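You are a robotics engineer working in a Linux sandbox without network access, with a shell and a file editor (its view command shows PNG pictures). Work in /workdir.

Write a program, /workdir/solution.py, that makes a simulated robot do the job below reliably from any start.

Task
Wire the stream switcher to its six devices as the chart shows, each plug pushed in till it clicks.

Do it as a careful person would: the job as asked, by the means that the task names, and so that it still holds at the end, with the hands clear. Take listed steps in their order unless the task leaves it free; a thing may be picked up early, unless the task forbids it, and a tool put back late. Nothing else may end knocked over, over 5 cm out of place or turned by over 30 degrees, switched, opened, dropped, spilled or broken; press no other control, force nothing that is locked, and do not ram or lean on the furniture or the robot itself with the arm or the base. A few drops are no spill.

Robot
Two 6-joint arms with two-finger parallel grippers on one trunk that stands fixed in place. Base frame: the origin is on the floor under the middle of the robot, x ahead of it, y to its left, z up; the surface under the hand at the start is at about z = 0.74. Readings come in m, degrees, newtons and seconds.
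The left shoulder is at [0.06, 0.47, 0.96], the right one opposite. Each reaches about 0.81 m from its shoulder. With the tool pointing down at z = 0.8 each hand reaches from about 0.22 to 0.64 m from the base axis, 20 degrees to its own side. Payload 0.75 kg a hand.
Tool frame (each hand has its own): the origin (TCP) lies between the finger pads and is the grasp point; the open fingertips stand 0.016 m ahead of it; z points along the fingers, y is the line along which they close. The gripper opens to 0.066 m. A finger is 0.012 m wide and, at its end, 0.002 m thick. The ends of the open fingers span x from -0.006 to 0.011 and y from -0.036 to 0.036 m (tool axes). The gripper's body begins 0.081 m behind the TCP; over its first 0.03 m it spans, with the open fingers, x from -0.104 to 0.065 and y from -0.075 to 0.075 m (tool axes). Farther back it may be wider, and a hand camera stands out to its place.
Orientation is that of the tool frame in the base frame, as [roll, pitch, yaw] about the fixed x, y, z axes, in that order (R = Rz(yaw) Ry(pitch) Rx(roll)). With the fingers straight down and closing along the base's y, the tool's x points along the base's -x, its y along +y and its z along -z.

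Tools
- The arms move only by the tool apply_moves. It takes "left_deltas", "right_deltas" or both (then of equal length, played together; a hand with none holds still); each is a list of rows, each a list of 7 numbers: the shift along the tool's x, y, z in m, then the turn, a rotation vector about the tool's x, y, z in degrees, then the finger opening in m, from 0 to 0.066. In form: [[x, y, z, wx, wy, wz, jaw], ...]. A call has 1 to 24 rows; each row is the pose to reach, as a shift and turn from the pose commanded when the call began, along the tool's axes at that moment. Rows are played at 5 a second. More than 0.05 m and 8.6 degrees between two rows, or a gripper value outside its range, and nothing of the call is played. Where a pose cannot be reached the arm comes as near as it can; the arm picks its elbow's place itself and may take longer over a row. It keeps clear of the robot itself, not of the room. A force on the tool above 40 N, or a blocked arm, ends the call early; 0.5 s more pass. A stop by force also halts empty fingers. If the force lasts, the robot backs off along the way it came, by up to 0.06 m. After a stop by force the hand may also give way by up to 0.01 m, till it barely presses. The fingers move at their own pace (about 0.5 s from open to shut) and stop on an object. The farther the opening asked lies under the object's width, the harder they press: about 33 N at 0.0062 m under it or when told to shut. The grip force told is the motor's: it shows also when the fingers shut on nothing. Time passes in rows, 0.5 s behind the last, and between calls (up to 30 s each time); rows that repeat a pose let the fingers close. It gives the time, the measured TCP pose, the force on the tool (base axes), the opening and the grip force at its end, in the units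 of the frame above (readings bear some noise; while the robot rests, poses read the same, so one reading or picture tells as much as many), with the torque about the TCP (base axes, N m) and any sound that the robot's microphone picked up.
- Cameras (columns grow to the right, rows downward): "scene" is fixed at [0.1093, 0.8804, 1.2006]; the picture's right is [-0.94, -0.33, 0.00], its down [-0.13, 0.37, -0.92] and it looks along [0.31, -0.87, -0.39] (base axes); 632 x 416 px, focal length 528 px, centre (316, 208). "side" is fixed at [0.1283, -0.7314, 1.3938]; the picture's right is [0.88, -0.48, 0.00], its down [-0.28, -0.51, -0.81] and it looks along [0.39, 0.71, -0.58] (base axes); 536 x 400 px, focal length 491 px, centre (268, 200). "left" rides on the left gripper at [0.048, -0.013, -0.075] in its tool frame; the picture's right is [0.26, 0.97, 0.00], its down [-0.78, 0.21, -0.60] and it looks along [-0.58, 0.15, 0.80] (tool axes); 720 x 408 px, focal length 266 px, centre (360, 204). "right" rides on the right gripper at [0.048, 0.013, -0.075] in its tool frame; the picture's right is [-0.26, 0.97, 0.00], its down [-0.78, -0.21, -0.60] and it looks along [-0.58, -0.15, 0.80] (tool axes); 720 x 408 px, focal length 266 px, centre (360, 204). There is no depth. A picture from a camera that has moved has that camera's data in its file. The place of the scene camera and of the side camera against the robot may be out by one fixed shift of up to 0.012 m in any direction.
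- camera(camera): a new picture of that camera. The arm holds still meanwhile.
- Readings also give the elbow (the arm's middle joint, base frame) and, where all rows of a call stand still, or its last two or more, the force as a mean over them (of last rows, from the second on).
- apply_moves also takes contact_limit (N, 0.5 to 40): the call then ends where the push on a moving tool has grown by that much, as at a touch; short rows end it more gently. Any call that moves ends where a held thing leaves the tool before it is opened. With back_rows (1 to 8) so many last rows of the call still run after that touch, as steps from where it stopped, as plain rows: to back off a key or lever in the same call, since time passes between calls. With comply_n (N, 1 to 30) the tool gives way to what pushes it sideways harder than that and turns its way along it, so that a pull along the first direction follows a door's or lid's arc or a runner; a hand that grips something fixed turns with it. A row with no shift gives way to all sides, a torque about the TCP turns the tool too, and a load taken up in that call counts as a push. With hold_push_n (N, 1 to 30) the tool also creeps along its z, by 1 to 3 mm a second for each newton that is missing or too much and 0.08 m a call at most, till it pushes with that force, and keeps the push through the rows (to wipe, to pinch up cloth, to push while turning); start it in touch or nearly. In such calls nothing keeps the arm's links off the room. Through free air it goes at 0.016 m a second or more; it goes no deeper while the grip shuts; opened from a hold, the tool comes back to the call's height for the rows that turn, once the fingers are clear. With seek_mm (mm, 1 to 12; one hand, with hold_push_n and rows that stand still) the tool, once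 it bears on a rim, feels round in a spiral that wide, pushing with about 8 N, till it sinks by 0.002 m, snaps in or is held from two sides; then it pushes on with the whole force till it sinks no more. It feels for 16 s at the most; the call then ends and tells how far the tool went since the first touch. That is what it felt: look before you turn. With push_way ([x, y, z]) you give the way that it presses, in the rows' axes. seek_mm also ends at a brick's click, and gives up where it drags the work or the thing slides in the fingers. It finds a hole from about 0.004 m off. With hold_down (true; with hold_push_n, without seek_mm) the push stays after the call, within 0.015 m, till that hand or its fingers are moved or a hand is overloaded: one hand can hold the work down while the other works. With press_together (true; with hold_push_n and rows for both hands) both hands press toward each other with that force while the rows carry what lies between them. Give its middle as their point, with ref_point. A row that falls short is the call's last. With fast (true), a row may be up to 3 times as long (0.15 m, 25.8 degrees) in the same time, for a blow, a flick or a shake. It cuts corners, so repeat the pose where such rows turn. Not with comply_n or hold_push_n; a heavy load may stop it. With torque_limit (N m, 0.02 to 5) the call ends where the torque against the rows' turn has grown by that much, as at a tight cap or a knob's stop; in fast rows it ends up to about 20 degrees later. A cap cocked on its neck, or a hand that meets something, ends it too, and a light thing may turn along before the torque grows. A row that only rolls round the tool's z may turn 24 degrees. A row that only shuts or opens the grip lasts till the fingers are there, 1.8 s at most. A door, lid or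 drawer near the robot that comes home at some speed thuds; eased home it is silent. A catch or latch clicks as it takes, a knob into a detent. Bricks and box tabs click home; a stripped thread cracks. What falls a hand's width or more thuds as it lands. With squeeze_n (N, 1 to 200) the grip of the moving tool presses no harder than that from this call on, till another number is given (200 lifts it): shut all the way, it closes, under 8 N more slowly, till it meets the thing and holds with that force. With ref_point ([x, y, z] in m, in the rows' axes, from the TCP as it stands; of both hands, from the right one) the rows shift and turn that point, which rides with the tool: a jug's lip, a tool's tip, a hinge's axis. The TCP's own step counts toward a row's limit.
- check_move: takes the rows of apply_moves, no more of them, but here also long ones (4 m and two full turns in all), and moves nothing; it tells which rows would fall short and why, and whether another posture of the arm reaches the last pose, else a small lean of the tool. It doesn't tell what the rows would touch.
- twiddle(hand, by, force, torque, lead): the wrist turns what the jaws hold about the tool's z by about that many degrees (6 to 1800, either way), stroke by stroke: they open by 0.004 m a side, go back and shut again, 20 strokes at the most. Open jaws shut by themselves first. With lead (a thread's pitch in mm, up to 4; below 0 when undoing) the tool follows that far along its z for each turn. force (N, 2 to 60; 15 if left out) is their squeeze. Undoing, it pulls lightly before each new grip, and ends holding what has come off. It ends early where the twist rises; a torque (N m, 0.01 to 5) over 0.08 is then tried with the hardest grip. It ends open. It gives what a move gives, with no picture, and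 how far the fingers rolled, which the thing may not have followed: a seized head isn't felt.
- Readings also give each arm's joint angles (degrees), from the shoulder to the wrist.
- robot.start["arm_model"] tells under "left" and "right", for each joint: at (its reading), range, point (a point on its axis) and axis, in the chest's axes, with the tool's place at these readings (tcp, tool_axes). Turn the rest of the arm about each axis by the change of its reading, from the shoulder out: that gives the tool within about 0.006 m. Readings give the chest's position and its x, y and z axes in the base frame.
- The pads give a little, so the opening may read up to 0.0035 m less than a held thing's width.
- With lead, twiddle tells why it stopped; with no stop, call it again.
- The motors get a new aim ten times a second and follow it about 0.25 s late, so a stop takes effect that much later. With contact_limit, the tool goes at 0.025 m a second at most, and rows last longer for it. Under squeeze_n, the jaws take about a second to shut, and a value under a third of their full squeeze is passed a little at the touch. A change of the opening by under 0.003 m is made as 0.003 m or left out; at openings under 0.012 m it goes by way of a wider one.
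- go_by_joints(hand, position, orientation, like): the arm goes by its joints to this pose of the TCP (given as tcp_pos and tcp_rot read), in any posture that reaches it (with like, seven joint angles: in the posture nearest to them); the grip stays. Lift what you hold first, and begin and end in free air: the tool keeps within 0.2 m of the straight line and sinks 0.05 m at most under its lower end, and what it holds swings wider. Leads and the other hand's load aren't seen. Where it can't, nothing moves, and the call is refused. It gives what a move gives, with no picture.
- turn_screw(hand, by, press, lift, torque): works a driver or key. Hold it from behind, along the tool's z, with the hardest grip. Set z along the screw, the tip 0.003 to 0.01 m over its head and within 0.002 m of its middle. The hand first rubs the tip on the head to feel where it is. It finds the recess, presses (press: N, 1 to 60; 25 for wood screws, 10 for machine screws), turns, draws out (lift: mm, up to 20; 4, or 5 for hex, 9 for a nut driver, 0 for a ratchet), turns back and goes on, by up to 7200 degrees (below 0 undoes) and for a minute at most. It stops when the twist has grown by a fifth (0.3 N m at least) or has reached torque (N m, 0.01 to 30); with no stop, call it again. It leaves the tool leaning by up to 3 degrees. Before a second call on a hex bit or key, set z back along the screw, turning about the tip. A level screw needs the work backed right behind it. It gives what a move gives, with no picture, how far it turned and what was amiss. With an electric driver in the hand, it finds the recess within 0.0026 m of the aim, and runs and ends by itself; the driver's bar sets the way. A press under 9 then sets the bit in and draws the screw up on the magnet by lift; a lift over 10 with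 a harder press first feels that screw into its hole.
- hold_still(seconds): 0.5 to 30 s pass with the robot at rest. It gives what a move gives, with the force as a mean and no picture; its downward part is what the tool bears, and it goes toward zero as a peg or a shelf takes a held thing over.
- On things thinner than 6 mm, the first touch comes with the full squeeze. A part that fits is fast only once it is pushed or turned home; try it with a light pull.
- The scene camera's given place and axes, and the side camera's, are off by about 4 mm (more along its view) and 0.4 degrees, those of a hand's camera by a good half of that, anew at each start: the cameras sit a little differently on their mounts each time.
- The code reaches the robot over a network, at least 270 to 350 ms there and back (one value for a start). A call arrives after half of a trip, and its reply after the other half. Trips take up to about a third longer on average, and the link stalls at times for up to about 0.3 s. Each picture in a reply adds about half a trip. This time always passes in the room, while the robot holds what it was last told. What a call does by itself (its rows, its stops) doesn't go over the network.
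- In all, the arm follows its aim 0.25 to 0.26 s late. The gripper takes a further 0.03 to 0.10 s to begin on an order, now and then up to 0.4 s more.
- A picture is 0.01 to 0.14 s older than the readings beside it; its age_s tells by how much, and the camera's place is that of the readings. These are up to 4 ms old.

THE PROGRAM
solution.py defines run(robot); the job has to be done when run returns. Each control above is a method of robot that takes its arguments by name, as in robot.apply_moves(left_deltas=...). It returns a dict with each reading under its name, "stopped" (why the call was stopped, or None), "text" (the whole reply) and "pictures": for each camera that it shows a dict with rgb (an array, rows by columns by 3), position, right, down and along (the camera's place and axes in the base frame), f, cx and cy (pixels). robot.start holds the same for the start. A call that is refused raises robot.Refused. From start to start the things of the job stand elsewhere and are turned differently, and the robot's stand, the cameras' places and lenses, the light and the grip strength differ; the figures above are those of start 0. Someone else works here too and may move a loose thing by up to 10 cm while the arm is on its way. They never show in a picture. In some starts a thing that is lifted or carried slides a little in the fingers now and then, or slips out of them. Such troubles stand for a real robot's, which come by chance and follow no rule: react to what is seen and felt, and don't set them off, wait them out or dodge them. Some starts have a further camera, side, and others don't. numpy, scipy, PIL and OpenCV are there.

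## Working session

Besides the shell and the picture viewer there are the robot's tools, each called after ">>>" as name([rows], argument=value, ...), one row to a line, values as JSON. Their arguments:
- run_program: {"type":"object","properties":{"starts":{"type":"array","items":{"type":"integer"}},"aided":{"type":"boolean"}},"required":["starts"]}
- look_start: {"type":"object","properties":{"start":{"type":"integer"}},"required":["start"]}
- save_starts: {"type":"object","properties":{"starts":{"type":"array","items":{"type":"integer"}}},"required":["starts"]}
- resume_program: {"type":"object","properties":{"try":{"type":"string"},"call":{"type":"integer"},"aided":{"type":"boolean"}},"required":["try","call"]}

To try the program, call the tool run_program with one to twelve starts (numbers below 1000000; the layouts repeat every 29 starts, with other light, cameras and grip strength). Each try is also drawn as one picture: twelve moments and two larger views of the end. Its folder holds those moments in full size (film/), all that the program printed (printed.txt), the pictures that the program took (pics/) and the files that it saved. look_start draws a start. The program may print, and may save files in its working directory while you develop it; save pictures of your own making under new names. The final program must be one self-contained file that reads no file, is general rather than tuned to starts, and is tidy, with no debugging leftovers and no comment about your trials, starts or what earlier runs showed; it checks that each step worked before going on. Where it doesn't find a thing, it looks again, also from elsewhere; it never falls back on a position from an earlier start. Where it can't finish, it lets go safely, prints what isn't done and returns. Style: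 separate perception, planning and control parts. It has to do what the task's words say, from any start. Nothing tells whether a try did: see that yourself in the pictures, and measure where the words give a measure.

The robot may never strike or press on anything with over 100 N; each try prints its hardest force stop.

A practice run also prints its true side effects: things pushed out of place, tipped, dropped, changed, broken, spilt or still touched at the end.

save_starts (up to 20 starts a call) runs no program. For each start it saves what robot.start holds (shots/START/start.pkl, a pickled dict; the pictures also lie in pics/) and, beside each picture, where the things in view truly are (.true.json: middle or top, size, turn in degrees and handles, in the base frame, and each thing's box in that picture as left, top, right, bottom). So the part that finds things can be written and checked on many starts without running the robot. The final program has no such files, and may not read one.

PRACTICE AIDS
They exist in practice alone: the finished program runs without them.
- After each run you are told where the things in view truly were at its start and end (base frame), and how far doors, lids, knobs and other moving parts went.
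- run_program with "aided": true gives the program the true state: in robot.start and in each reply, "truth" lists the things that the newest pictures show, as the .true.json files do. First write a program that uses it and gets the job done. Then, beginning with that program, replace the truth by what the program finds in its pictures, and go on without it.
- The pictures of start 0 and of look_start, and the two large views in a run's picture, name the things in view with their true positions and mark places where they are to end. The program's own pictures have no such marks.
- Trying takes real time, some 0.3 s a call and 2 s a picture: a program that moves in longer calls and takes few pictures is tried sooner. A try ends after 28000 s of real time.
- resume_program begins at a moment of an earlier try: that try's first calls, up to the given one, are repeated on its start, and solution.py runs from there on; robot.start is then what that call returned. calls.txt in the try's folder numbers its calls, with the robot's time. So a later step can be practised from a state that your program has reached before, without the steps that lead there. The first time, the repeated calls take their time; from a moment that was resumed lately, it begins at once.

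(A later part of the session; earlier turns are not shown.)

View /workdir/view/a.png

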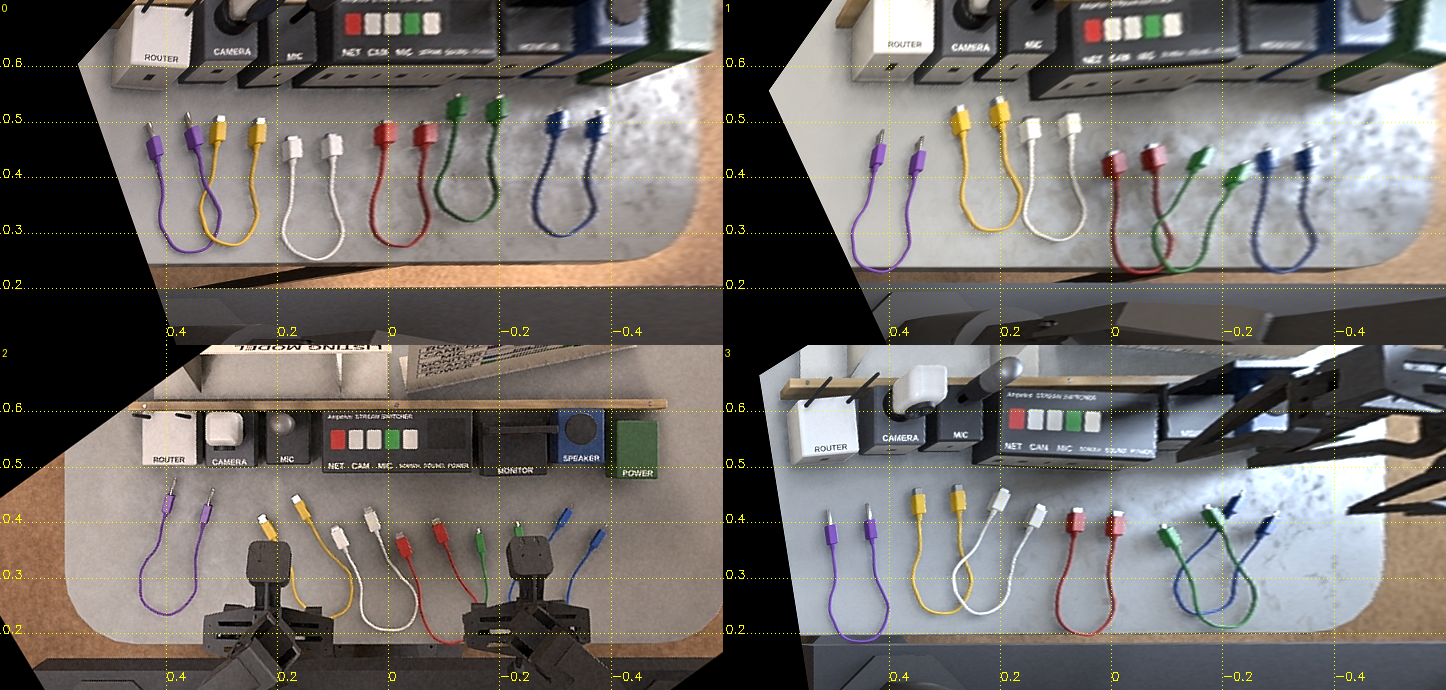

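```bash
cd /workdir; ls; ls src dev runs; wc -l src/* dev/*.py dev/*.sh
```

```text
__pycache__
dev
pics
runs
shots
solution.py
src
start0
view
dev:
armfit.py
ba.py
ba2.py
ba3.py
base.py
bk.py
e1.py
e2.py
e3.py
hooks.py
kin.py
lib.py
mk.sh
mont.py
plot.py
show.py
t1.py
t10.py
t11.py
t12.py
t13.py
t14.py
t15.py
t16.py
t17.py
t18.py
t19.py
t2.py
t3.py
t4.py
t5.py
t6.py
t7.py
t8.py
t9.py
track.py
util.py
vis0.py
x1.py
x2.py
x3.py
x4.py
xc.py

runs:
003_start0
004_start0
005_start0
006_start1
006_start15
006_start2
007_start0
008_start0
008_start17
008_start3
008_start8
009_start0
009_start17
010_start0
010_start5
011_start0
012_start0
013_start0
013_start17

src:
p1_geometry.py
p2_things.py
p3_edges.py
p4_survey.py
p5_plugs.py
p7_arm.py
   144 src/p1_geometry.py
    76 src/p2_things.py
   177 src/p3_edges.py
   223 src/p4_survey.py
    93 src/p5_plugs.py
   122 src/p7_arm.py
    34 dev/armfit.py
   129 dev/ba.py
    45 dev/ba2.py
    44 dev/ba3.py
    30 dev/base.py
    49 dev/bk.py
    17 dev/e1.py
    19 dev/e2.py
    15 dev/e3.py
    34 dev/hooks.py
    19 dev/kin.py
    68 dev/lib.py
    17 dev/mont.py
    22 dev/plot.py
    13 dev/show.py
    15 dev/t1.py
    14 dev/t10.py
    17 dev/t11.py
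    12 dev/t12.py
    11 dev/t13.py
    13 dev/t14.py
    15 dev/t15.py
    15 dev/t16.py
     5 dev/t17.py
    18 dev/t18.py
    28 dev/t19.py
    21 dev/t2.py
     9 dev/t3.py
    41 dev/t4.py
     8 dev/t5.py
    19 dev/t6.py
    13 dev/t7.py
    25 dev/t8.py
    32 dev/t9.py
    24 dev/track.py
    28 dev/util.py
    52 dev/vis0.py
    38 dev/x1.py
    14 dev/x2.py
    19 dev/x3.py
    18 dev/x4.py
    95 dev/xc.py
     2 dev/mk.sh
  2011 total
```

```bash
cd /workdir; cat src/p1_geometry.py src/p2_things.py
```

```text
"""Wire the stream switcher to its six devices.

Parts: geometry, what the things look like, perception, planning, control, the job.
Poses are 4 x 4 frames in the base frame; lengths are in metres, angles in radians.
"""
from collections import namedtuple
from itertools import product

import cv2
import numpy as np
from scipy.spatial.transform import Rotation

HANDS = ("left", "right")
SIDE = {"left": 1, "right": -1}
MM = 0.001
DEG = np.pi / 180


# ---------------------------------------------------------------- geometry

def frame(position=(0, 0, 0), turn=(0, 0, 0)):
    """Frame at a position, turned by a rotation vector."""
    pose = np.eye(4)
    pose[:3, :3] = cv2.Rodrigues(np.array(turn, float))[0]
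    pose[:3, 3] = position
    return pose


def twist(step):
    return frame(step[:3], step[3:6])


def untwist(pose):
    return np.r_[pose[:3, 3], Rotation.from_matrix(pose[:3, :3]).as_rotvec()]


def inverse(pose):
    back = np.eye(4)
    back[:3, :3] = pose[:3, :3].T
    back[:3, 3] = -pose[:3, 3] @ pose[:3, :3]
    return back


def place(pose, points):
    return np.asarray(points) @ pose[:3, :3].T + pose[:3, 3]


def level(position, heading):
    """Upright frame whose x points along a heading."""
    return frame(position, (0, 0, heading))


def heading_of(pose):
    return np.arctan2(pose[1, 0], pose[0, 0])


def leaning(lean):
    """Tool turned so that its fingers point down and lean toward +x, with its camera behind."""
    return frame(turn=(0, np.pi - lean, 0))


def length(vectors):
    return np.linalg.norm(vectors, axis=-1)


def between(start, end, pace):
    """Poses on the straight way from one pose to another, a pace or 7 degrees apart at most."""
    step = untwist(inverse(start) @ end)
    count = int(max(length(step[:3]) / pace, length(step[3:]) / (7 * DEG))) + 1
    return [start @ twist(step * (k + 1) / count) for k in range(count)]


def toward(start, end, distance):
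    """The pose that lies a distance along the way from one pose to another."""
    step = untwist(inverse(start) @ end)
    return start @ twist(step * min(1, distance / (length(step[:3]) + 0.1 * length(step[3:]) + 1e-9)))


def raised(pose, height):
    return frame((0, 0, height)) @ pose


class Chain:
    """Kinematics of one arm, from the model that the robot gives."""

    def __init__(self, start, hand):
        model = start["arm_model"][hand]
        chest = np.eye(4)
        chest[:3, :3] = np.transpose(start["chest axes"])
        chest[:3, 3] = start["chest position"]
        self.moving = [j for j, (low, high) in enumerate(model["range"]) if high > low]
        self.rest = np.radians(model["at"])[self.moving]
        self.low, self.high = np.radians(model["range"])[self.moving].T
        axes = np.array(model["axis"])[self.moving] @ chest[:3, :3].T
        self.axes = axes / length(axes)[:, None]
        self.points = place(chest, model["point"])[self.moving]
        turn = Rotation.from_matrix(np.transpose(model["tool_axes"])).as_rotvec()
        self.tool = chest @ frame(model["tcp"], turn)

    def links(self, joints):
        poses = [np.eye(4)]
        for axis, point, angle in zip(self.axes, self.points, joints - self.rest):
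            hinge = frame(turn=axis * angle)
            hinge[:3, 3] = point - hinge[:3, :3] @ point
            poses.append(poses[-1] @ hinge)
        return np.array(poses[1:])

    def forward(self, joints):
        return self.links(joints)[-1] @ self.tool

    def jacobian(self, joints):
        """The tool's pose, and its shift and turn per turn of each joint."""
        links = self.links(joints)
        pose = links[-1] @ self.tool
        axes = np.einsum("jab,jb->ja", links[:, :3, :3], self.axes)
        points = np.einsum("jab,jb->ja", links[:, :3, :3], self.points) + links[:, :3, 3]
        return pose, np.c_[np.cross(axes, pose[:3, 3] - points), axes].T

    def solve(self, goal, joints, rounds=25):
        """Joint angles near the given ones that reach a pose, and by how much they miss it."""
        scale = np.array([1, 1, 1, 0.2, 0.2, 0.2])
        for _ in range(rounds):
            pose, jacobian = self.jacobian(joints)
            turn = cv2.Rodrigues(goal[:3, :3] @ pose[:3, :3].T)[0].ravel()
            miss = np.r_[goal[:3, 3] - pose[:3, 3], turn] * scale
            if length(miss) < 2e-5:
                break
            jacobian = jacobian * scale[:, None]
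            step = np.linalg.solve(jacobian.T @ jacobian + 1e-5 * np.eye(6), jacobian.T @ miss)
            joints = joints + step * min(1, 0.4 / (abs(step).max() + 1e-12))
        return joints, length(miss)

    def blend(self, angles, pose):
        """The joint angles that agree best with the rounded readings of the joints and of the tool."""
        joints = angles[self.moving]
        at, jacobian = self.jacobian(joints)
        weights = np.repeat([DEG / MM, 1], 3)
        miss = np.r_[pose[:3, 3] - at[:3, 3], cv2.Rodrigues(pose[:3, :3] @ at[:3, :3].T)[0].ravel()] * weights
        jacobian = jacobian * weights[:, None]
        return joints + np.linalg.solve(jacobian.T @ jacobian + np.eye(6), jacobian.T @ miss)

    def slack(self, joints):
        """How far the tightest joint is from its limit."""
        return np.minimum(joints - self.low, self.high - joints).min()


# ---------------------------------------------------------------- what the things look like
# A box's frame lies in the middle of its socket plate, a plug's frame in the front face of its
# body; x is the way that a plug goes in, z is up. Sizes here are in millimetres.

TABLE = 0.74
SOCKET_HEIGHT = TABLE + 23 * MM
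PLATE_HEIGHT = 32.6
ROUTER_FRONT = 33.3
PORT_PITCH = 42

Lead = namedtuple("Lead", "device port socket body tip")
CHART = {
    "yellow": Lead("router", 0, (13.0, 8.9), (34, 16, 13), (13, 11.7, 8)),
    "red": Lead("camera", 1, (15.1, 5.65), (34, 20, 12), (9, 14, 4.5)),
    "purple": Lead("mic", 2, (7.13,), (34, 14, 14), (30, 6.3)),
    "white": Lead("monitor", 3, (15.1, 5.65), (34, 20, 12), (9, 14, 4.5)),
    "blue": Lead("speaker", 4, (4.17,), (34, 12, 12), (14, 3.5)),
    "green": Lead("power", 5, (6.24,), (34, 13, 13), (9.5, 5.5)),
}
BOOT = 10
HUES = {"yellow": (46, 0.72), "red": (2, 0.68), "purple": (268, 0.52), "blue": (222, 0.63), "green": (126, 0.51)}
PLATE_WIDTH = {"switcher": 252, "router": 84, "camera": 77.6, "mic": 67.3,
               "monitor": 104.2, "speaker": 72.3, "power": 63.9}
BOXES = tuple(PLATE_WIDTH)

# One finger as convex pieces in the tool frame, with y counted outward from its pad.
FINGER = [MM * np.array(piece) for piece in (
    [(8.4, 0.1, 16), (8.1, 1.8, 16.5), (-1.5, 0, 15.6), (-2.5, 2, 17),
     (17.6, 3.5, -40.5), (19.4, 25.4, -39), (-22.8, 5.8, -44), (-28.5, 22, -42)],
    [(27, 5, -45), (28, 23, -46), (28, 27, -51), (25, 28, -56), (19, 28, -59), (0, 6, -50), (0, 28, -50)],
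    [(19, 28, -58), (19, 6, -58), (19, 28, -70), (19, 6, -70), (-22, 6, -44), (-22, 28, -70), (-22, 8, -70)])]


def finger_pieces(jaw):
    return [(piece + [0, jaw / 2, 0]) * [1, side, 1] for piece in FINGER for side in (1, -1)]


def section(size, x=0.0, y=0.0):
    """Rim of a rectangle (width, height) or a circle (diameter,) that stands across the x axis."""
    if len(size) == 1:
        angles = np.arange(24) * np.pi / 12
        rim = np.c_[np.cos(angles), np.sin(angles)] * size[0] / 2
    else:
        across = np.linspace(-0.5, 0.5, 2 + int(size[0] / 20))
        rim = np.array(list(product(across, (-0.5, 0.5)))) * size
    return MM * np.c_[np.full(len(rim), x), rim + [y, 0]]


def rounded_block(size, radius):
    """Points on a block with round edges that reaches back from x = 0."""
    ways = np.array([way for way in product((0, 1), repeat=3) if any(way)], float)
    corner = np.array(size) / 2 - radius + radius * ways / length(ways)[:, None]
    return MM * (np.vstack([corner * signs for signs in product((1, -1), repeat=3)]) - [size[0] / 2, 0, 0])


def socket_offsets(box):
    """Sideways place (mm) of each lead's socket on a box."""
    if box == "switcher":
        return {colour: (2.5 - lead.port) * PORT_PITCH for colour, lead in CHART.items()}
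    return {colour: 0.0 for colour, lead in CHART.items() if lead.device == box}


def socket_area(colour):
    size = np.array(CHART[colour].socket) * MM
    return size.prod() if len(size) == 2 else np.pi / 4 * size[0] ** 2


def plug_pieces(colour):
    """Body, boot and tip of a plug."""
    lead = CHART[colour]
    back = -lead.body[0]
    return (rounded_block(lead.body, 2),
            np.vstack([section((8.7,), back), section((6.2,), back - BOOT)]),
            np.vstack([section(lead.tip[1:]), section(lead.tip[1:], lead.tip[0])]))
```

```bash
cd /workdir; cat src/p3_edges.py
```

```text
# ---------------------------------------------------------------- perception: pictures and edges

Edges = namedtuple("Edges", "points pixels normals expected")


def sample(image, pixels):
    maps = np.asarray(pixels, np.float32) - 0.5
    return cv2.remap(image, maps[..., 0], maps[..., 1], cv2.INTER_LINEAR, borderMode=cv2.BORDER_REPLICATE)


def disc(size):
    return cv2.getStructuringElement(cv2.MORPH_ELLIPSE, (size, size))


class Sight:
    """One picture of a hand's camera, with the readings that go with it."""

    def __init__(self, hand, picture, joints, jaw):
        self.hand, self.joints, self.jaw = hand, joints, jaw
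        self.rgb = picture["rgb"].astype(np.float32)
        self.grey = self.rgb.mean(2)
        self.focal, self.centre = picture["f"], np.array([picture["cx"], picture["cy"]])
        axes = np.c_[picture["right"], picture["down"], picture["along"]]
        self.read_pose = frame(picture["position"], Rotation.from_matrix(axes).as_rotvec())
        self.hidden = np.zeros(self.grey.shape, np.uint8)
        brightest = self.rgb.max(2)
        neutral = self.rgb[(brightest > 45) & (self.rgb.min(2) > 0.72 * brightest)]
        balance = np.median(neutral / neutral.mean(1, keepdims=True), 0) if len(neutral) > 500 else 1
        smooth = cv2.GaussianBlur(self.rgb / balance, (0, 0), 0.6)
        self.hue, saturation, self.value = cv2.split(cv2.cvtColor(smooth, cv2.COLOR_RGB2HSV))
        self.chroma = saturation * self.value

    def strength(self, colour, brightness):
        hue, saturation = HUES[colour]
        apart = abs((self.hue - hue + 180) % 360 - 180)
        return np.clip((24 - apart) / 10, 0, 1) * self.chroma / (brightness + 10) / saturation

    def likeness(self, colour):
        """How much each pixel has a lead's colour, from 0 to 1; for white, how much it lacks colour."""
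        if colour not in HUES:
            return np.clip(2.5 - 10 * self.chroma / (self.value + 10), 0, 1)
        return np.clip(1.6 * self.strength(colour, self.value) - 0.4, 0, 1)

    def tone(self, colour):
        """A picture in which a lead of that colour is brighter than what is round it."""
        if colour not in HUES:
            return self.grey
        return 40 + 100 * self.strength(colour, cv2.GaussianBlur(self.value, (0, 0), 4))

    def project(self, points):
        """Pixels of points given in the camera's frame."""
        return points[..., :2] / np.maximum(points[..., 2:], 1e-3) * self.focal + self.centre

    def rays(self, pixels):
        return np.c_[(pixels - self.centre) / self.focal, np.ones(len(pixels))]

    def cover(self, pieces, pose, margin):
        """Mask of the convex pieces of a thing at a pose in the camera's frame."""
        mask = np.zeros_like(self.hidden)
        for piece in pieces:
            points = place(pose, piece)
            points = points[points[:, 2] > 0.005]
            if len(points) > 2:
                corners = np.round(self.project(points) - 0.5).astype(np.int32)
                cv2.fillConvexPoly(mask, cv2.convexHull(corners), 1)
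        return cv2.dilate(mask, disc(2 * margin + 1))

    def shows(self, pixels, hidden):
        height, width = self.grey.shape
        inside = ((pixels > 3) & (pixels < [width - 3, height - 3])).all(-1)
        columns, rows = np.moveaxis(np.clip(pixels, 0, [width - 1, height - 1]).astype(int), -1, 0)
        return inside & (hidden[rows, columns] == 0)

    def outline(self, piece, pose, spacing=3.0):
        """Points along the silhouette of a convex piece, with their pixels and outward normals."""
        points = place(pose, piece)
        ahead = points[:, 2] > 0.02
        if ahead.sum() < 3:
            return np.zeros((0, 3)), np.zeros((0, 2)), np.zeros((0, 2))
        pixels = self.project(points[ahead])
        ring = cv2.convexHull(pixels.astype(np.float32), returnPoints=False).ravel()
        ring = np.r_[ring, ring[0]]
        sides = np.diff(pixels[ring], axis=0)
        ends = np.r_[0, np.cumsum(length(sides) + 1e-9)]
        count = max(10, int(ends[-1] / spacing))
        along = (np.arange(count) + 0.5) * ends[-1] / count
        outward = np.c_[sides[:, 1], -sides[:, 0]] / np.diff(ends)[:, None]
        near = min(1.5, ends[-1] / 16)
        before, here, after = (outward[np.searchsorted(ends[1:-1], (along + d) % ends[-1])]
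                               for d in (-near, 0, near))
        smooth = (before * after).sum(1) > 0.3
        points = np.stack([np.interp(along, ends, axis) for axis in piece[ahead][ring].T], 1)[smooth]
        return points, self.project(place(pose, points)), here[smooth]

    def edges(self, image, outline, hidden, reach, sign=1):
        """Steps from bright to dark (sign -1: dark to bright) across an outline, within reach of it."""
        seen = self.shows(outline[1], hidden)
        points, pixels, normals = (part[seen] for part in outline)
        if not len(points):
            return Edges(points, pixels, normals, 0)
        offsets = np.arange(-reach - 1, reach + 1.01, 0.25)
        lines = pixels[:, None] + offsets[:, None] * normals[:, None]
        sideways = normals[:, None, ::-1] * [-1, 1]
        profile = sum(sample(image, lines + k * sideways) for k in (-1, 0, 1)) / 3
        drop, offsets = sign * (profile[:, :-8] - profile[:, 8:]), offsets[4:-4]
        best = np.arange(len(drop)), np.argmax(drop * np.exp(-0.5 * (offsets / reach) ** 2), 1)
        weight = np.maximum(drop - 0.6 * drop[best][:, None], 0) * (abs(offsets - offsets[best[1], None]) < 1.6)
        offset = (weight * offsets).sum(1) / (weight.sum(1) + 1e-9)
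        contrast = drop[best] / (2 * profile[:, 4:-4][best] + 10)
        good = (contrast > 0.035) & (abs(offset) < reach - 0.3)
        return Edges(points[good], (pixels + offset[:, None] * normals)[good], normals[good], len(points))

    def misses(self, edges, pose):
        return ((self.project(place(pose, edges.points)) - edges.pixels) * edges.normals).sum(1)

    def agreement(self, edges, pose):
        """Number of edge points that a pose explains."""
        return int((abs(self.misses(edges, pose)) < 0.9).sum())

    def dark_spots(self):
        """Middles and areas (pixels) of small dark patches on an even ground: possible sockets."""
        grey = cv2.GaussianBlur(self.grey, (0, 0), 0.6)
        ground = cv2.morphologyEx(grey, cv2.MORPH_CLOSE, disc(25))
        spots = []
        for share in (0.8, 0.68, 0.55):
            count, labels, stats, middles = cv2.connectedComponentsWithStats(np.uint8(grey < share * ground))
            for label in np.flatnonzero(self.shows(middles, self.hidden) & (stats[:, 4] >= 3) & (stats[:, 4] < 900)):
                x, y, width, height, _ = stats[label]
                middle = middles[label] + 0.5
                if min(x, y) < 3 or any(length(middle - spot[:2]) < 3 for spot in spots):
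                    continue
                window = np.s_[y - 3:y + height + 3, x - 3:x + width + 3]
                patch, spot = grey[window], np.uint8(labels[window] == label)
                inner, outer = (cv2.dilate(spot, np.ones((size, size), np.uint8)) > 0 for size in (3, 7))
                low, usual, high = np.percentile(patch[outer & ~inner], [10, 50, 90])
                if low > 0.8 * usual and high < 1.25 * usual and usual > 20 and patch[spot > 0].min() < 0.7 * usual:
                    spots.append(np.r_[middle, np.clip((usual - patch[inner]) / (0.7 * usual), 0, 1).sum()])
        return np.reshape(spots, (-1, 3))


def join(parts):
    return Edges(*(np.vstack(column) for column in list(zip(*parts))[:3]), sum(part.expected for part in parts))


Estimate = namedtuple("Estimate", "value spread")


def fit_edges(sight, prior, poses_of, edges_of, reaches, start=None, free=None):
    """Robust fit of a state to a picture.

    poses_of(state) gives the poses of some things in the camera's frame, edges_of(poses, reach)
    the edges found for each. Returns the new estimate and, for each thing, the number of edge
    points that it explains and the number that should be in view.
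    """
    state = np.array(prior.value if start is None else start, float)
    stiffness = np.linalg.inv(prior.spread)
    for reach in reaches:
        found = edges_of(poses_of(state), reach)

        def misses(trial):
            return np.concatenate([sight.misses(*pair) for pair in zip(found, poses_of(trial))])

        miss = misses(state)
        slope = np.zeros((len(miss), len(state)))
        for index in range(len(state)) if free is None else free:
            nudged = state.copy()
            nudged[index] += 1e-6
            slope[:, index] = (misses(nudged) - miss) / 1e-6
        for _ in range(3):
            weight = 1 / (1 + (4 * miss / reach) ** 2) / 0.6 ** 2
            information = slope.T @ (slope * weight[:, None]) + stiffness
            step = -np.linalg.solve(information, slope.T @ (weight * miss) + stiffness @ (state - prior.value))
            state, miss = state + step, miss + slope @ step
    tally = [(sight.agreement(edges, pose), edges.expected) for edges, pose in zip(found, poses_of(state))]
    return Estimate(state, np.linalg.inv(information)), tally
```

```bash
cd /workdir; cat src/p4_survey.py
```

```text
# ---------------------------------------------------------------- perception: arms and boxes

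class Survey:
    """Running estimate of how each arm's readings err and of where the boxes stand.

    For each arm: an offset for every joint, the camera's misplacement on the hand, and a small
    rest that holds only near the present pose. For each box: x, y and heading.
    """

    ARM_SPREAD = np.r_[[1.2 * DEG] * 3, [3 * DEG] * 3, [2.5 * MM] * 3, [0.3 * DEG] * 3,
                       [0.6 * MM] * 3, [0.2 * DEG] * 3]
    UNKNOWN = np.array([0.1, 0.1, 6 * DEG])

    def __init__(self, chains, mounts):
        self.chains, self.mounts = chains, mounts
        self.index = {hand: np.arange(18) + 18 * k for k, hand in enumerate(HANDS)}
        self.index.update({box: np.arange(3) + 36 + 3 * k for k, box in enumerate(BOXES)})
        spread = np.r_[self.ARM_SPREAD, self.ARM_SPREAD, np.tile(self.UNKNOWN, len(BOXES)), 2 * MM]
        self.estimate = Estimate(np.zeros(len(spread)), np.diag(spread ** 2))
        self.known, self.locked = [], set()
        self.last_joints = {}

    def part(self, name, state=None):
        return (self.estimate.value if state is None else state)[self.index[name]]

    def correction(self, hand, joints, state=None):
        """The frames before and behind a read tool pose that make it the true one."""
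        state = self.estimate.value if state is None else state
        errors, chain = self.part(hand, state), self.chains[hand]
        before = chain.forward(joints + errors[:6]) @ inverse(chain.forward(joints))
        before[2, 3] += state[-1]
        return before, twist(errors[12:])

    def tool(self, hand, joints, read_pose, state=None):
        before, behind = self.correction(hand, joints, state)
        return before @ read_pose @ behind

    def joints_for(self, hand, goal, near):
        """The joint readings at which the tool truly is at a goal, and by how much they miss it."""
        errors = self.part(hand)
        goal = frame((0, 0, -self.estimate.value[-1])) @ goal @ inverse(twist(errors[12:]))
        joints, miss = self.chains[hand].solve(goal, near + errors[:6])
        return joints - errors[:6], miss

    def mount(self, hand, state=None):
        return twist(self.part(hand, state)[6:12]) @ self.mounts[hand]

    def tool_in(self, sight, state=None):
        return self.tool(sight.hand, sight.joints, sight.read_pose @ inverse(self.mounts[sight.hand]), state)

    def camera(self, sight, state=None):
        return self.tool_in(sight, state) @ self.mount(sight.hand, state)

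    def box(self, box, state=None):
        x, y, heading = self.part(box, state)
        return level((x, y, SOCKET_HEIGHT), heading)

    def socket(self, box, colour):
        return self.box(box) @ frame((0, socket_offsets(box)[colour] * MM, 0))

    def loosened(self, box, spread, pose=None):
        """The estimate with more doubt about a box, which may also be given a new pose."""
        value, doubt = self.estimate.value.copy(), self.estimate.spread.copy()
        doubt[self.index[box], self.index[box]] += np.square(spread)
        if pose is not None:
            value[self.index[box]] = pose
        return Estimate(value, doubt)

    def begin(self, sight):
        """Mask the fingers in a new picture and let the arm's local error fade with its travel."""
        travel = abs(sight.joints - self.last_joints.get(sight.hand, sight.joints)).max()
        self.last_joints[sight.hand] = sight.joints
        keep, local = np.exp(-0.15 - travel / (25 * DEG)), self.index[sight.hand][12:]
        value, spread = self.estimate
        value[local] *= keep
        spread[local] *= keep
        spread[:, local] *= keep
        spread[local, local] += (1 - keep ** 2) * self.ARM_SPREAD[12:] ** 2
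        sight.hidden = sight.cover(finger_pieces(sight.jaw), inverse(self.mount(sight.hand)), 3)

    def fit_fingers(self, sight):
        """Find where the camera sits on its hand from the outline of the open, empty fingers."""
        pieces = finger_pieces(sight.jaw)

        def edges_of(poses, reach):
            hidden = sight.cover(pieces[2:], poses[0], 8)
            outlines = [sight.outline(piece, poses[0], 5) for piece in pieces[:2]]
            return [join([sight.edges(sight.grey, [part[outline[0][:, 2] > -0.015] for part in outline],
                                      hidden, reach, -1) for outline in outlines])]

        estimate, [(good, expected)] = fit_edges(
            sight, self.estimate, lambda state: [inverse(self.mount(sight.hand, state))], edges_of,
            (16, 10, 6, 3, 2), free=self.index[sight.hand][6:12])
        if good > 0.7 * expected:
            self.estimate = estimate
        return good > 0.7 * expected

    def spots(self, sight):
        """Possible sockets as rows of x, y, area and pixel."""
        spots, camera = sight.dark_spots(), self.camera(sight)
        rays = sight.rays(spots[:, :2]) @ camera[:3, :3].T
        spots, rays = spots[rays[:, 2] < -0.15], rays[rays[:, 2] < -0.15]
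        depth = (SOCKET_HEIGHT - camera[2, 3]) / rays[:, 2]
        area = spots[:, 2] * (depth / sight.focal) ** 2 / abs(rays[:, 0])
        return np.c_[camera[:2, 3] + depth[:, None] * rays[:, :2], area, spots[:, :2]]

    def fit_boxes(self, sight, boxes, prior, reaches, edges_of=None, start=None):
        def poses_of(state):
            world = inverse(self.camera(sight, state))
            return [world @ self.box(box, state) for box in boxes]

        def plate_edges(poses, reach):
            return [box_edges(sight, box, pose, reach) for box, pose in zip(boxes, poses)]

        free = np.r_[np.concatenate([self.index[name] for name in [sight.hand, *boxes]]), -1]
        return fit_edges(sight, prior, poses_of, edges_of or plate_edges, reaches, start, free)

    def lock(self, sight):
        """First fix of an arm, on the switcher's row of sockets."""
        spots = self.spots(sight)
        for pose, pairs in switcher_guesses(spots)[:4]:
            prior = self.estimate if self.known else self.loosened("switcher", np.zeros(3), pose)
            points = np.repeat([(0, socket_offsets("switcher")[colour] * MM, 0) for colour in pairs], 2, 0)
            pixels = np.repeat(spots[list(pairs.values()), 3:], 2, 0)
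            marks = Edges(points, pixels, np.tile(np.eye(2), (len(pairs), 1)), len(points))
            rough, _ = self.fit_boxes(sight, ["switcher"], prior, (200, 30, 8), lambda poses, reach: [marks])
            fine, [(good, expected)] = self.fit_boxes(sight, ["switcher"], prior, (6, 4, 2.5, 2), start=rough.value)
            if good > 70 and good > 0.75 * expected:
                self.estimate, self.known = fine, self.known or ["switcher"]
                self.locked.add(sight.hand)
                return True
        return False

    def in_view(self, sight, box):
        pose = inverse(self.camera(sight)) @ self.box(box)
        return box_edges(sight, box, pose, 1).expected >= 12

    def update(self, sight, reaches=(6, 3, 2)):
        """Refine everything from the known boxes in a picture; returns how well each one fits."""
        boxes = [box for box in self.known if self.in_view(sight, box)]
        shares = {}
        while boxes:
            estimate, tally = self.fit_boxes(sight, boxes, self.estimate, reaches)
            shares.update({box: good / max(expected, 1) for box, (good, expected) in zip(boxes, tally)})
            worst = min(boxes, key=shares.get)
            if shares[worst] > 0.5:
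                self.estimate = estimate
                break
            boxes.remove(worst)
        return shares

    def discover(self, sight, boxes):
        """Look for devices by their socket and plate, anywhere along the switcher's row."""
        spots = self.spots(sight)
        for box in boxes:
            colour, = socket_offsets(box)
            row = self.part("switcher")
            taken = [(self.box(other)[1, 3], PLATE_WIDTH[other] * MM / 2) for other in self.known if other != box]
            best = 0.8, None
            for x, y, area, *_ in spots:
                if abs(x - row[0]) > 0.13 or abs(np.log(area / socket_area(colour))) > 0.6:
                    continue
                if any(abs(y - middle) < half for middle, half in taken):
                    continue
                prior = self.loosened(box, self.UNKNOWN, (x, y, 0))
                estimate, _ = self.fit_boxes(sight, [box], prior, (5, 3, 2))
                share = box_likeness(sight, box, inverse(self.camera(sight, estimate.value))
                                     @ self.box(box, estimate.value))
                best = max(best, (share, estimate), key=lambda entry: entry[0])
            if best[1] is not None:
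                self.estimate = best[1]
                self.known = [other for other in self.known if other != box] + [box]


def box_outlines(sight, box, pose):
    """Outlines of a box's plate and sockets, each with the sign of its edge."""
    if box == "router":
        rim = sight.outline(section((PLATE_WIDTH[box], ROUTER_FRONT)), pose, 5)
        top = (rim[0][:, 2] > 0) & (abs(rim[0][:, 1]) < 0.45 * PLATE_WIDTH[box] * MM)
        outlines = [([part[top] for part in rim], -1)]
    else:
        outlines = [(sight.outline(section((PLATE_WIDTH[box], PLATE_HEIGHT)), pose, 4), 1)]
    for colour, offset in socket_offsets(box).items():
        outlines.append((sight.outline(section(CHART[colour].socket, -0.3, offset), pose, 2.5), -1))
    return outlines


def box_edges(sight, box, pose, reach):
    return join([sight.edges(sight.grey, outline, sight.hidden, reach, sign)
                 for outline, sign in box_outlines(sight, box, pose)])


def box_likeness(sight, box, pose):
    """Share of edge points found in the worst matched of a device's socket, plate and plate ends."""
    (plate, sign), (socket, _) = box_outlines(sight, box, pose)
    parts = [(plate, sign), (socket, -1)]
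    if box != "router":
        ends = plate[0][:, 1] / (PLATE_WIDTH[box] * MM / 2)
        parts += [([part[side * ends > 0.999] for part in plate], sign) for side in (1, -1)]
    found = [sight.edges(sight.grey, outline, sight.hidden, 2, sign) for outline, sign in parts]
    return min(sight.agreement(edges, pose) / max(edges.expected, 3) for edges in found)


def switcher_guesses(spots):
    """Ways in which dark spots could be the switcher's sockets, best first: (pose, spot of each lead)."""
    colours = sorted(CHART, key=lambda colour: CHART[colour].port)
    areas = np.array([socket_area(colour) for colour in colours])
    pitch, guesses = PORT_PITCH * MM, {}
    for first, second, gap in product(spots, spots, range(2, 6)):
        step = (second[:2] - first[:2]) / gap
        if not (0.7 * pitch < -step[1] < 1.5 * pitch and abs(step[0]) < 0.3 * abs(step[1])):
            continue
        for port in range(6 - gap):
            places = first[:2] + np.outer(np.arange(6) - port, step)
            sizes = np.log(spots[:, 2] / (areas[:, None] * (step @ step) / pitch ** 2))
            match = np.exp(-0.5 * ((length(places[:, None] - spots[:, :2]) / 0.005) ** 2 + (sizes / 0.6) ** 2))
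            pairs = {colour: row.argmax() for colour, row in zip(colours, match) if row.max() > 0.2}
            if len(pairs) >= 4:
                pose = np.r_[places.mean(0), np.arctan2(step[0], -step[1])]
                guesses[tuple(pairs.items())] = match.max(1).sum(), pose, pairs
    return [guess[1:] for guess in sorted(guesses.values(), key=lambda guess: -guess[0])]
```

```bash
cd /workdir; cat src/p5_plugs.py src/p7_arm.py
```

```text
# ---------------------------------------------------------------- perception: plugs

LYING = np.array([8 * MM, 8 * MM, 1.5 * MM, 4 * DEG, 3 * DEG, 15 * DEG])
HELD = np.array([4 * MM, 0.7 * MM, 2 * MM, 2 * DEG, 5 * DEG, 2 * DEG])

Plug = namedtuple("Plug", "colour pose share seen")


def plug_edges(sight, tone, colour, pose, reach):
    body, boot, _ = plug_pieces(colour)
    rim = sight.outline(body, pose, 2.5)
    neck = sight.outline(boot, pose, 2.5)
    sides = neck[0][:, 0] > boot[:, 0].min() + MM
    return join([sight.edges(tone, rim, sight.hidden | sight.cover([boot], pose, 2), reach),
                 sight.edges(tone, [part[sides] for part in neck],
                             sight.hidden | sight.cover([body], pose, 2), reach)])


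def fit_plug(sight, camera, colour, guess, spread, reaches=(8, 5, 3, 2), start=None):
    """Refine a plug's pose; camera and guess are given in the same frame."""
    tone, seen_from = sight.tone(colour), inverse(camera) @ guess
    estimate, [(good, expected)] = fit_edges(
        sight, Estimate(np.zeros(6), np.diag(spread ** 2)), lambda step: [seen_from @ twist(step)],
        lambda poses, reach: [plug_edges(sight, tone, colour, poses[0], reach)], reaches, start)
    pose = seen_from @ twist(estimate.value)
    pixels = sight.outline(plug_pieces(colour)[0], pose)[1]
    seen = sight.shows(pixels, sight.hidden).sum() / max(len(pixels), 1)
    return Plug(colour, camera @ pose, good / max(expected, 1), seen)


class Plan:
    """The table as seen from straight above; rows run along x, columns along y."""

    CELL = 1.5 * MM
    CORNER = np.array([0.16, -0.68])
    SHAPE = (330, 910)

    def __init__(self, sight, camera, height=TABLE + 8 * MM):
        cells = np.moveaxis(np.indices(self.SHAPE), 0, -1)
        points = place(inverse(camera), np.dstack([self.CORNER + cells * self.CELL, np.full(self.SHAPE, height)]))
        self.sight, self.pixels = sight, sight.project(points)
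        self.seen = sight.shows(self.pixels, sight.hidden) & (points[..., 2] > 0.03) & (length(points) < 0.45)

    def likeness(self, colour):
        likeness = sample(self.sight.likeness(colour), self.pixels) * self.seen
        if colour not in HUES:
            grey = sample(self.sight.grey, self.pixels)
            ground = cv2.morphologyEx(np.where(self.seen, grey, 255), cv2.MORPH_OPEN, disc(21))
            likeness *= np.clip((grey / (ground + 5) - 1.1) / 0.2, 0, 1)
        return likeness

    def plug_guesses(self, colour, count=6):
        """Places and headings at which a thick patch of a colour has a lead at one end only."""
        size, likeness = CHART[colour].body, self.likeness(colour)
        thick = cv2.morphologyEx(likeness, cv2.MORPH_OPEN, disc(5))
        along, across = np.meshgrid(np.arange(-size[0] - 24, 14, 1.5), np.arange(-19.5, 20, 1.5))
        body = (along > -size[0]) & (along < 0) & (abs(across) < size[1] / 2)
        cord = (along < -size[0] - 3) & (abs(across) < 3)
        clear = ((abs(across) > size[1] / 2 + 4) & (abs(across) < size[1] / 2 + 9) & (along < 0)
                 | (along > 5) & (abs(across) < size[1] / 2))
        headings = np.arange(36) * 10 * DEG
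        ways = np.c_[np.cos(headings), np.sin(headings)][:, None, None]
        offsets = (ways * along[..., None] + ways[..., ::-1] * [-1, 1] * across[..., None]) * MM / self.CELL
        patches = cv2.blur(thick, (7, 7))
        guesses = []
        for _ in range(count):
            middle = np.array(np.unravel_index(patches.argmax(), self.SHAPE))
            if patches[tuple(middle)] < 0.35:
                break
            cv2.circle(patches, (int(middle[1]), int(middle[0])), 14, 0, -1)
            best = -1, None
            for ahead, aside in product(range(2, int(size[0] / 1.5), 2), (-2, 0, 2)):
                fronts = middle + ahead * ways + aside * ways[..., ::-1] * [-1, 1]
                cells = (fronts + offsets)[..., ::-1] + 0.5
                score = (sample(thick, cells[:, body]).mean(1) + 0.5 * sample(likeness, cells[:, cord]).mean(1)
                         - sample(likeness, cells[:, clear]).mean(1))
                if score.max() > best[0]:
                    best = score.max(), np.r_[self.CORNER + fronts[score.argmax(), 0, 0] * self.CELL,
                                              headings[score.argmax()]]
            guesses.append(best)
        return [guess for guess in guesses if guess[0] > 0.5]


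def find_plugs(sight, camera, plan, colour):
    """The plugs of one colour that lie on the table in a picture."""
    plugs = []
    for score, (x, y, heading) in plan.plug_guesses(colour):
        guess = level((x, y, TABLE + CHART[colour].body[2] * MM / 2), heading)
        plug = fit_plug(sight, camera, colour, guess, LYING)
        plugs.append((score, plug))
    return plugs


# ---------------------------------------------------------------- control: one arm

class Arm:
    """Moves one hand to true poses, making up for its readings' errors and its joints' friction."""

    # A joint sags by so much per metre of lever, and sticks till its aim leads it by so much more.
    SAG = np.array([0, 2.3, 2.2, 0, 0, 0]) * DEG
    FRICTION = np.array([0.2, 0.62, 0.55, 0.28, 0.22, 0.36]) * DEG

    def __init__(self, rig, hand):
        self.rig, self.hand = rig, hand
        self.chain = rig.survey.chains[hand]
        self.aim, self.aim_joints = self.read_pose, self.joints
        self.jaw, self.held = self.opening, None

    @property
    def joints(self):
        return self.chain.blend(np.radians(self.rig.reply[self.hand + "_joint angles"]), self.read_pose)

    @property
    def read_pose(self):
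        return read_pose(self.rig.reply, self.hand)

    @property
    def opening(self):
        return self.rig.reply[self.hand + "_gripper_width"]

    @property
    def pose(self):
        return self.rig.survey.tool(self.hand, self.joints, self.read_pose)

    def play(self, aims, **options):
        """Send poses to the motors, 24 at a time; returns why they were stopped, if they were."""
        for first in range(0, len(aims), 24):
            steps = [untwist(inverse(self.aim) @ aim) for aim in aims[first:first + 24]]
            rows = [[*step[:3], *np.degrees(step[3:]), self.jaw] for step in steps]
            reply = self.rig.call("apply_moves", **{self.hand + "_deltas": np.array(rows).tolist()}, **options)
            self.aim = aims[first:first + 24][-1]
            self.aim_joints, _ = self.chain.solve(self.aim, self.joints)
            if reply["stopped"]:
                return reply["stopped"]
        return None

    def led(self, target, way, lead):
        """The aim that brings the joints to a target when they come to it by a given way."""
        lead = np.where(way > 0.04 * DEG, np.maximum(lead, self.FRICTION), lead)
        lead = np.where(way < -0.04 * DEG, np.minimum(lead, -self.FRICTION), lead)
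        return self.chain.forward(target + self.sag(target) + lead)

    def sag(self, joints):
        return self.SAG * self.chain.jacobian(joints)[1][2]

    def move(self, *goals, pace=0.03, jaw=None, **options):
        """Go along straight lines through true poses."""
        self.jaw = self.jaw if jaw is None else jaw
        joints, aims = self.joints, [self.aim]
        for goal in goals:
            target, _ = self.rig.survey.joints_for(self.hand, goal, joints)
            near, _ = self.rig.survey.joints_for(self.hand, toward(goal, self.chain.forward(joints), 0.01), target)
            aims += between(aims[-1], self.led(target, target - near, np.zeros(6)), pace)
            joints = target
        return self.play(aims[1:], **options)

    def settle(self, goal, point, tolerance, rounds=4):
        """Nudge the hand till a point that it carries is where it would be with the tool at the goal."""
        for _ in range(rounds):
            if length(place(self.pose, point) - place(goal, point)) < tolerance:
                return True
            target, _ = self.rig.survey.joints_for(self.hand, goal, self.joints)
            lead = np.clip(self.aim_joints - self.joints - self.sag(target), -3 * self.FRICTION, 3 * self.FRICTION)
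            self.play(between(self.aim, self.led(target, target - self.joints, lead), 0.03))
        return length(place(self.pose, point) - place(goal, point)) < tolerance

    def grip(self, jaw, **options):
        self.jaw = jaw
        self.play([self.aim], **options)

    def anchor(self, goal):
        """Go to a true pose in free air by an absolute order, after which the aim is known again."""
        target, _ = self.rig.survey.joints_for(self.hand, goal, self.joints)
        aim, like = self.chain.forward(target), np.zeros(7)
        like[self.chain.moving] = np.degrees(target)
        angles = Rotation.from_matrix(aim[:3, :3]).as_euler("xyz", degrees=True)
        self.rig.call("go_by_joints", hand=self.hand, position=aim[:3, 3].tolist(),
                      orientation=angles.tolist(), like=like.tolist())
        self.aim, self.aim_joints = aim, target

    def look(self):
        """Take a picture and let the survey learn from it."""
        picture = self.rig.robot.camera(camera=self.hand)["pictures"][self.hand]
        sight, survey = Sight(self.hand, picture, self.joints, self.opening), self.rig.survey
        survey.begin(sight)
        fingers = sight.hidden
        if self.held:
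            pose = inverse(survey.mount(self.hand)) @ self.held.pose
            sight.hidden = fingers | sight.cover(plug_pieces(self.held.colour), pose, 6)
        sight.fits = survey.update(sight) if self.hand in survey.locked else {}
        sight.hidden = fingers
        return sight


class Rig:
    """The robot, its newest readings and what is known of the room."""

    def __init__(self, robot):
        self.robot, self.reply = robot, robot.start
        start = robot.start
        mounts = {hand: inverse(read_pose(start, hand)) @ Sight(hand, start["pictures"][hand], None, 0).read_pose
                  for hand in HANDS}
        self.survey = Survey({hand: Chain(start, hand) for hand in HANDS}, mounts)
        self.arms = {hand: Arm(self, hand) for hand in HANDS}

    def call(self, control, **arguments):
        self.reply = getattr(self.robot, control)(**arguments)
        return self.reply


def read_pose(reply, hand):
    turn = Rotation.from_euler("xyz", reply[hand + "_tcp_rot"], degrees=True)
    return frame(reply[hand + "_tcp_pos"], turn.as_rotvec())
```

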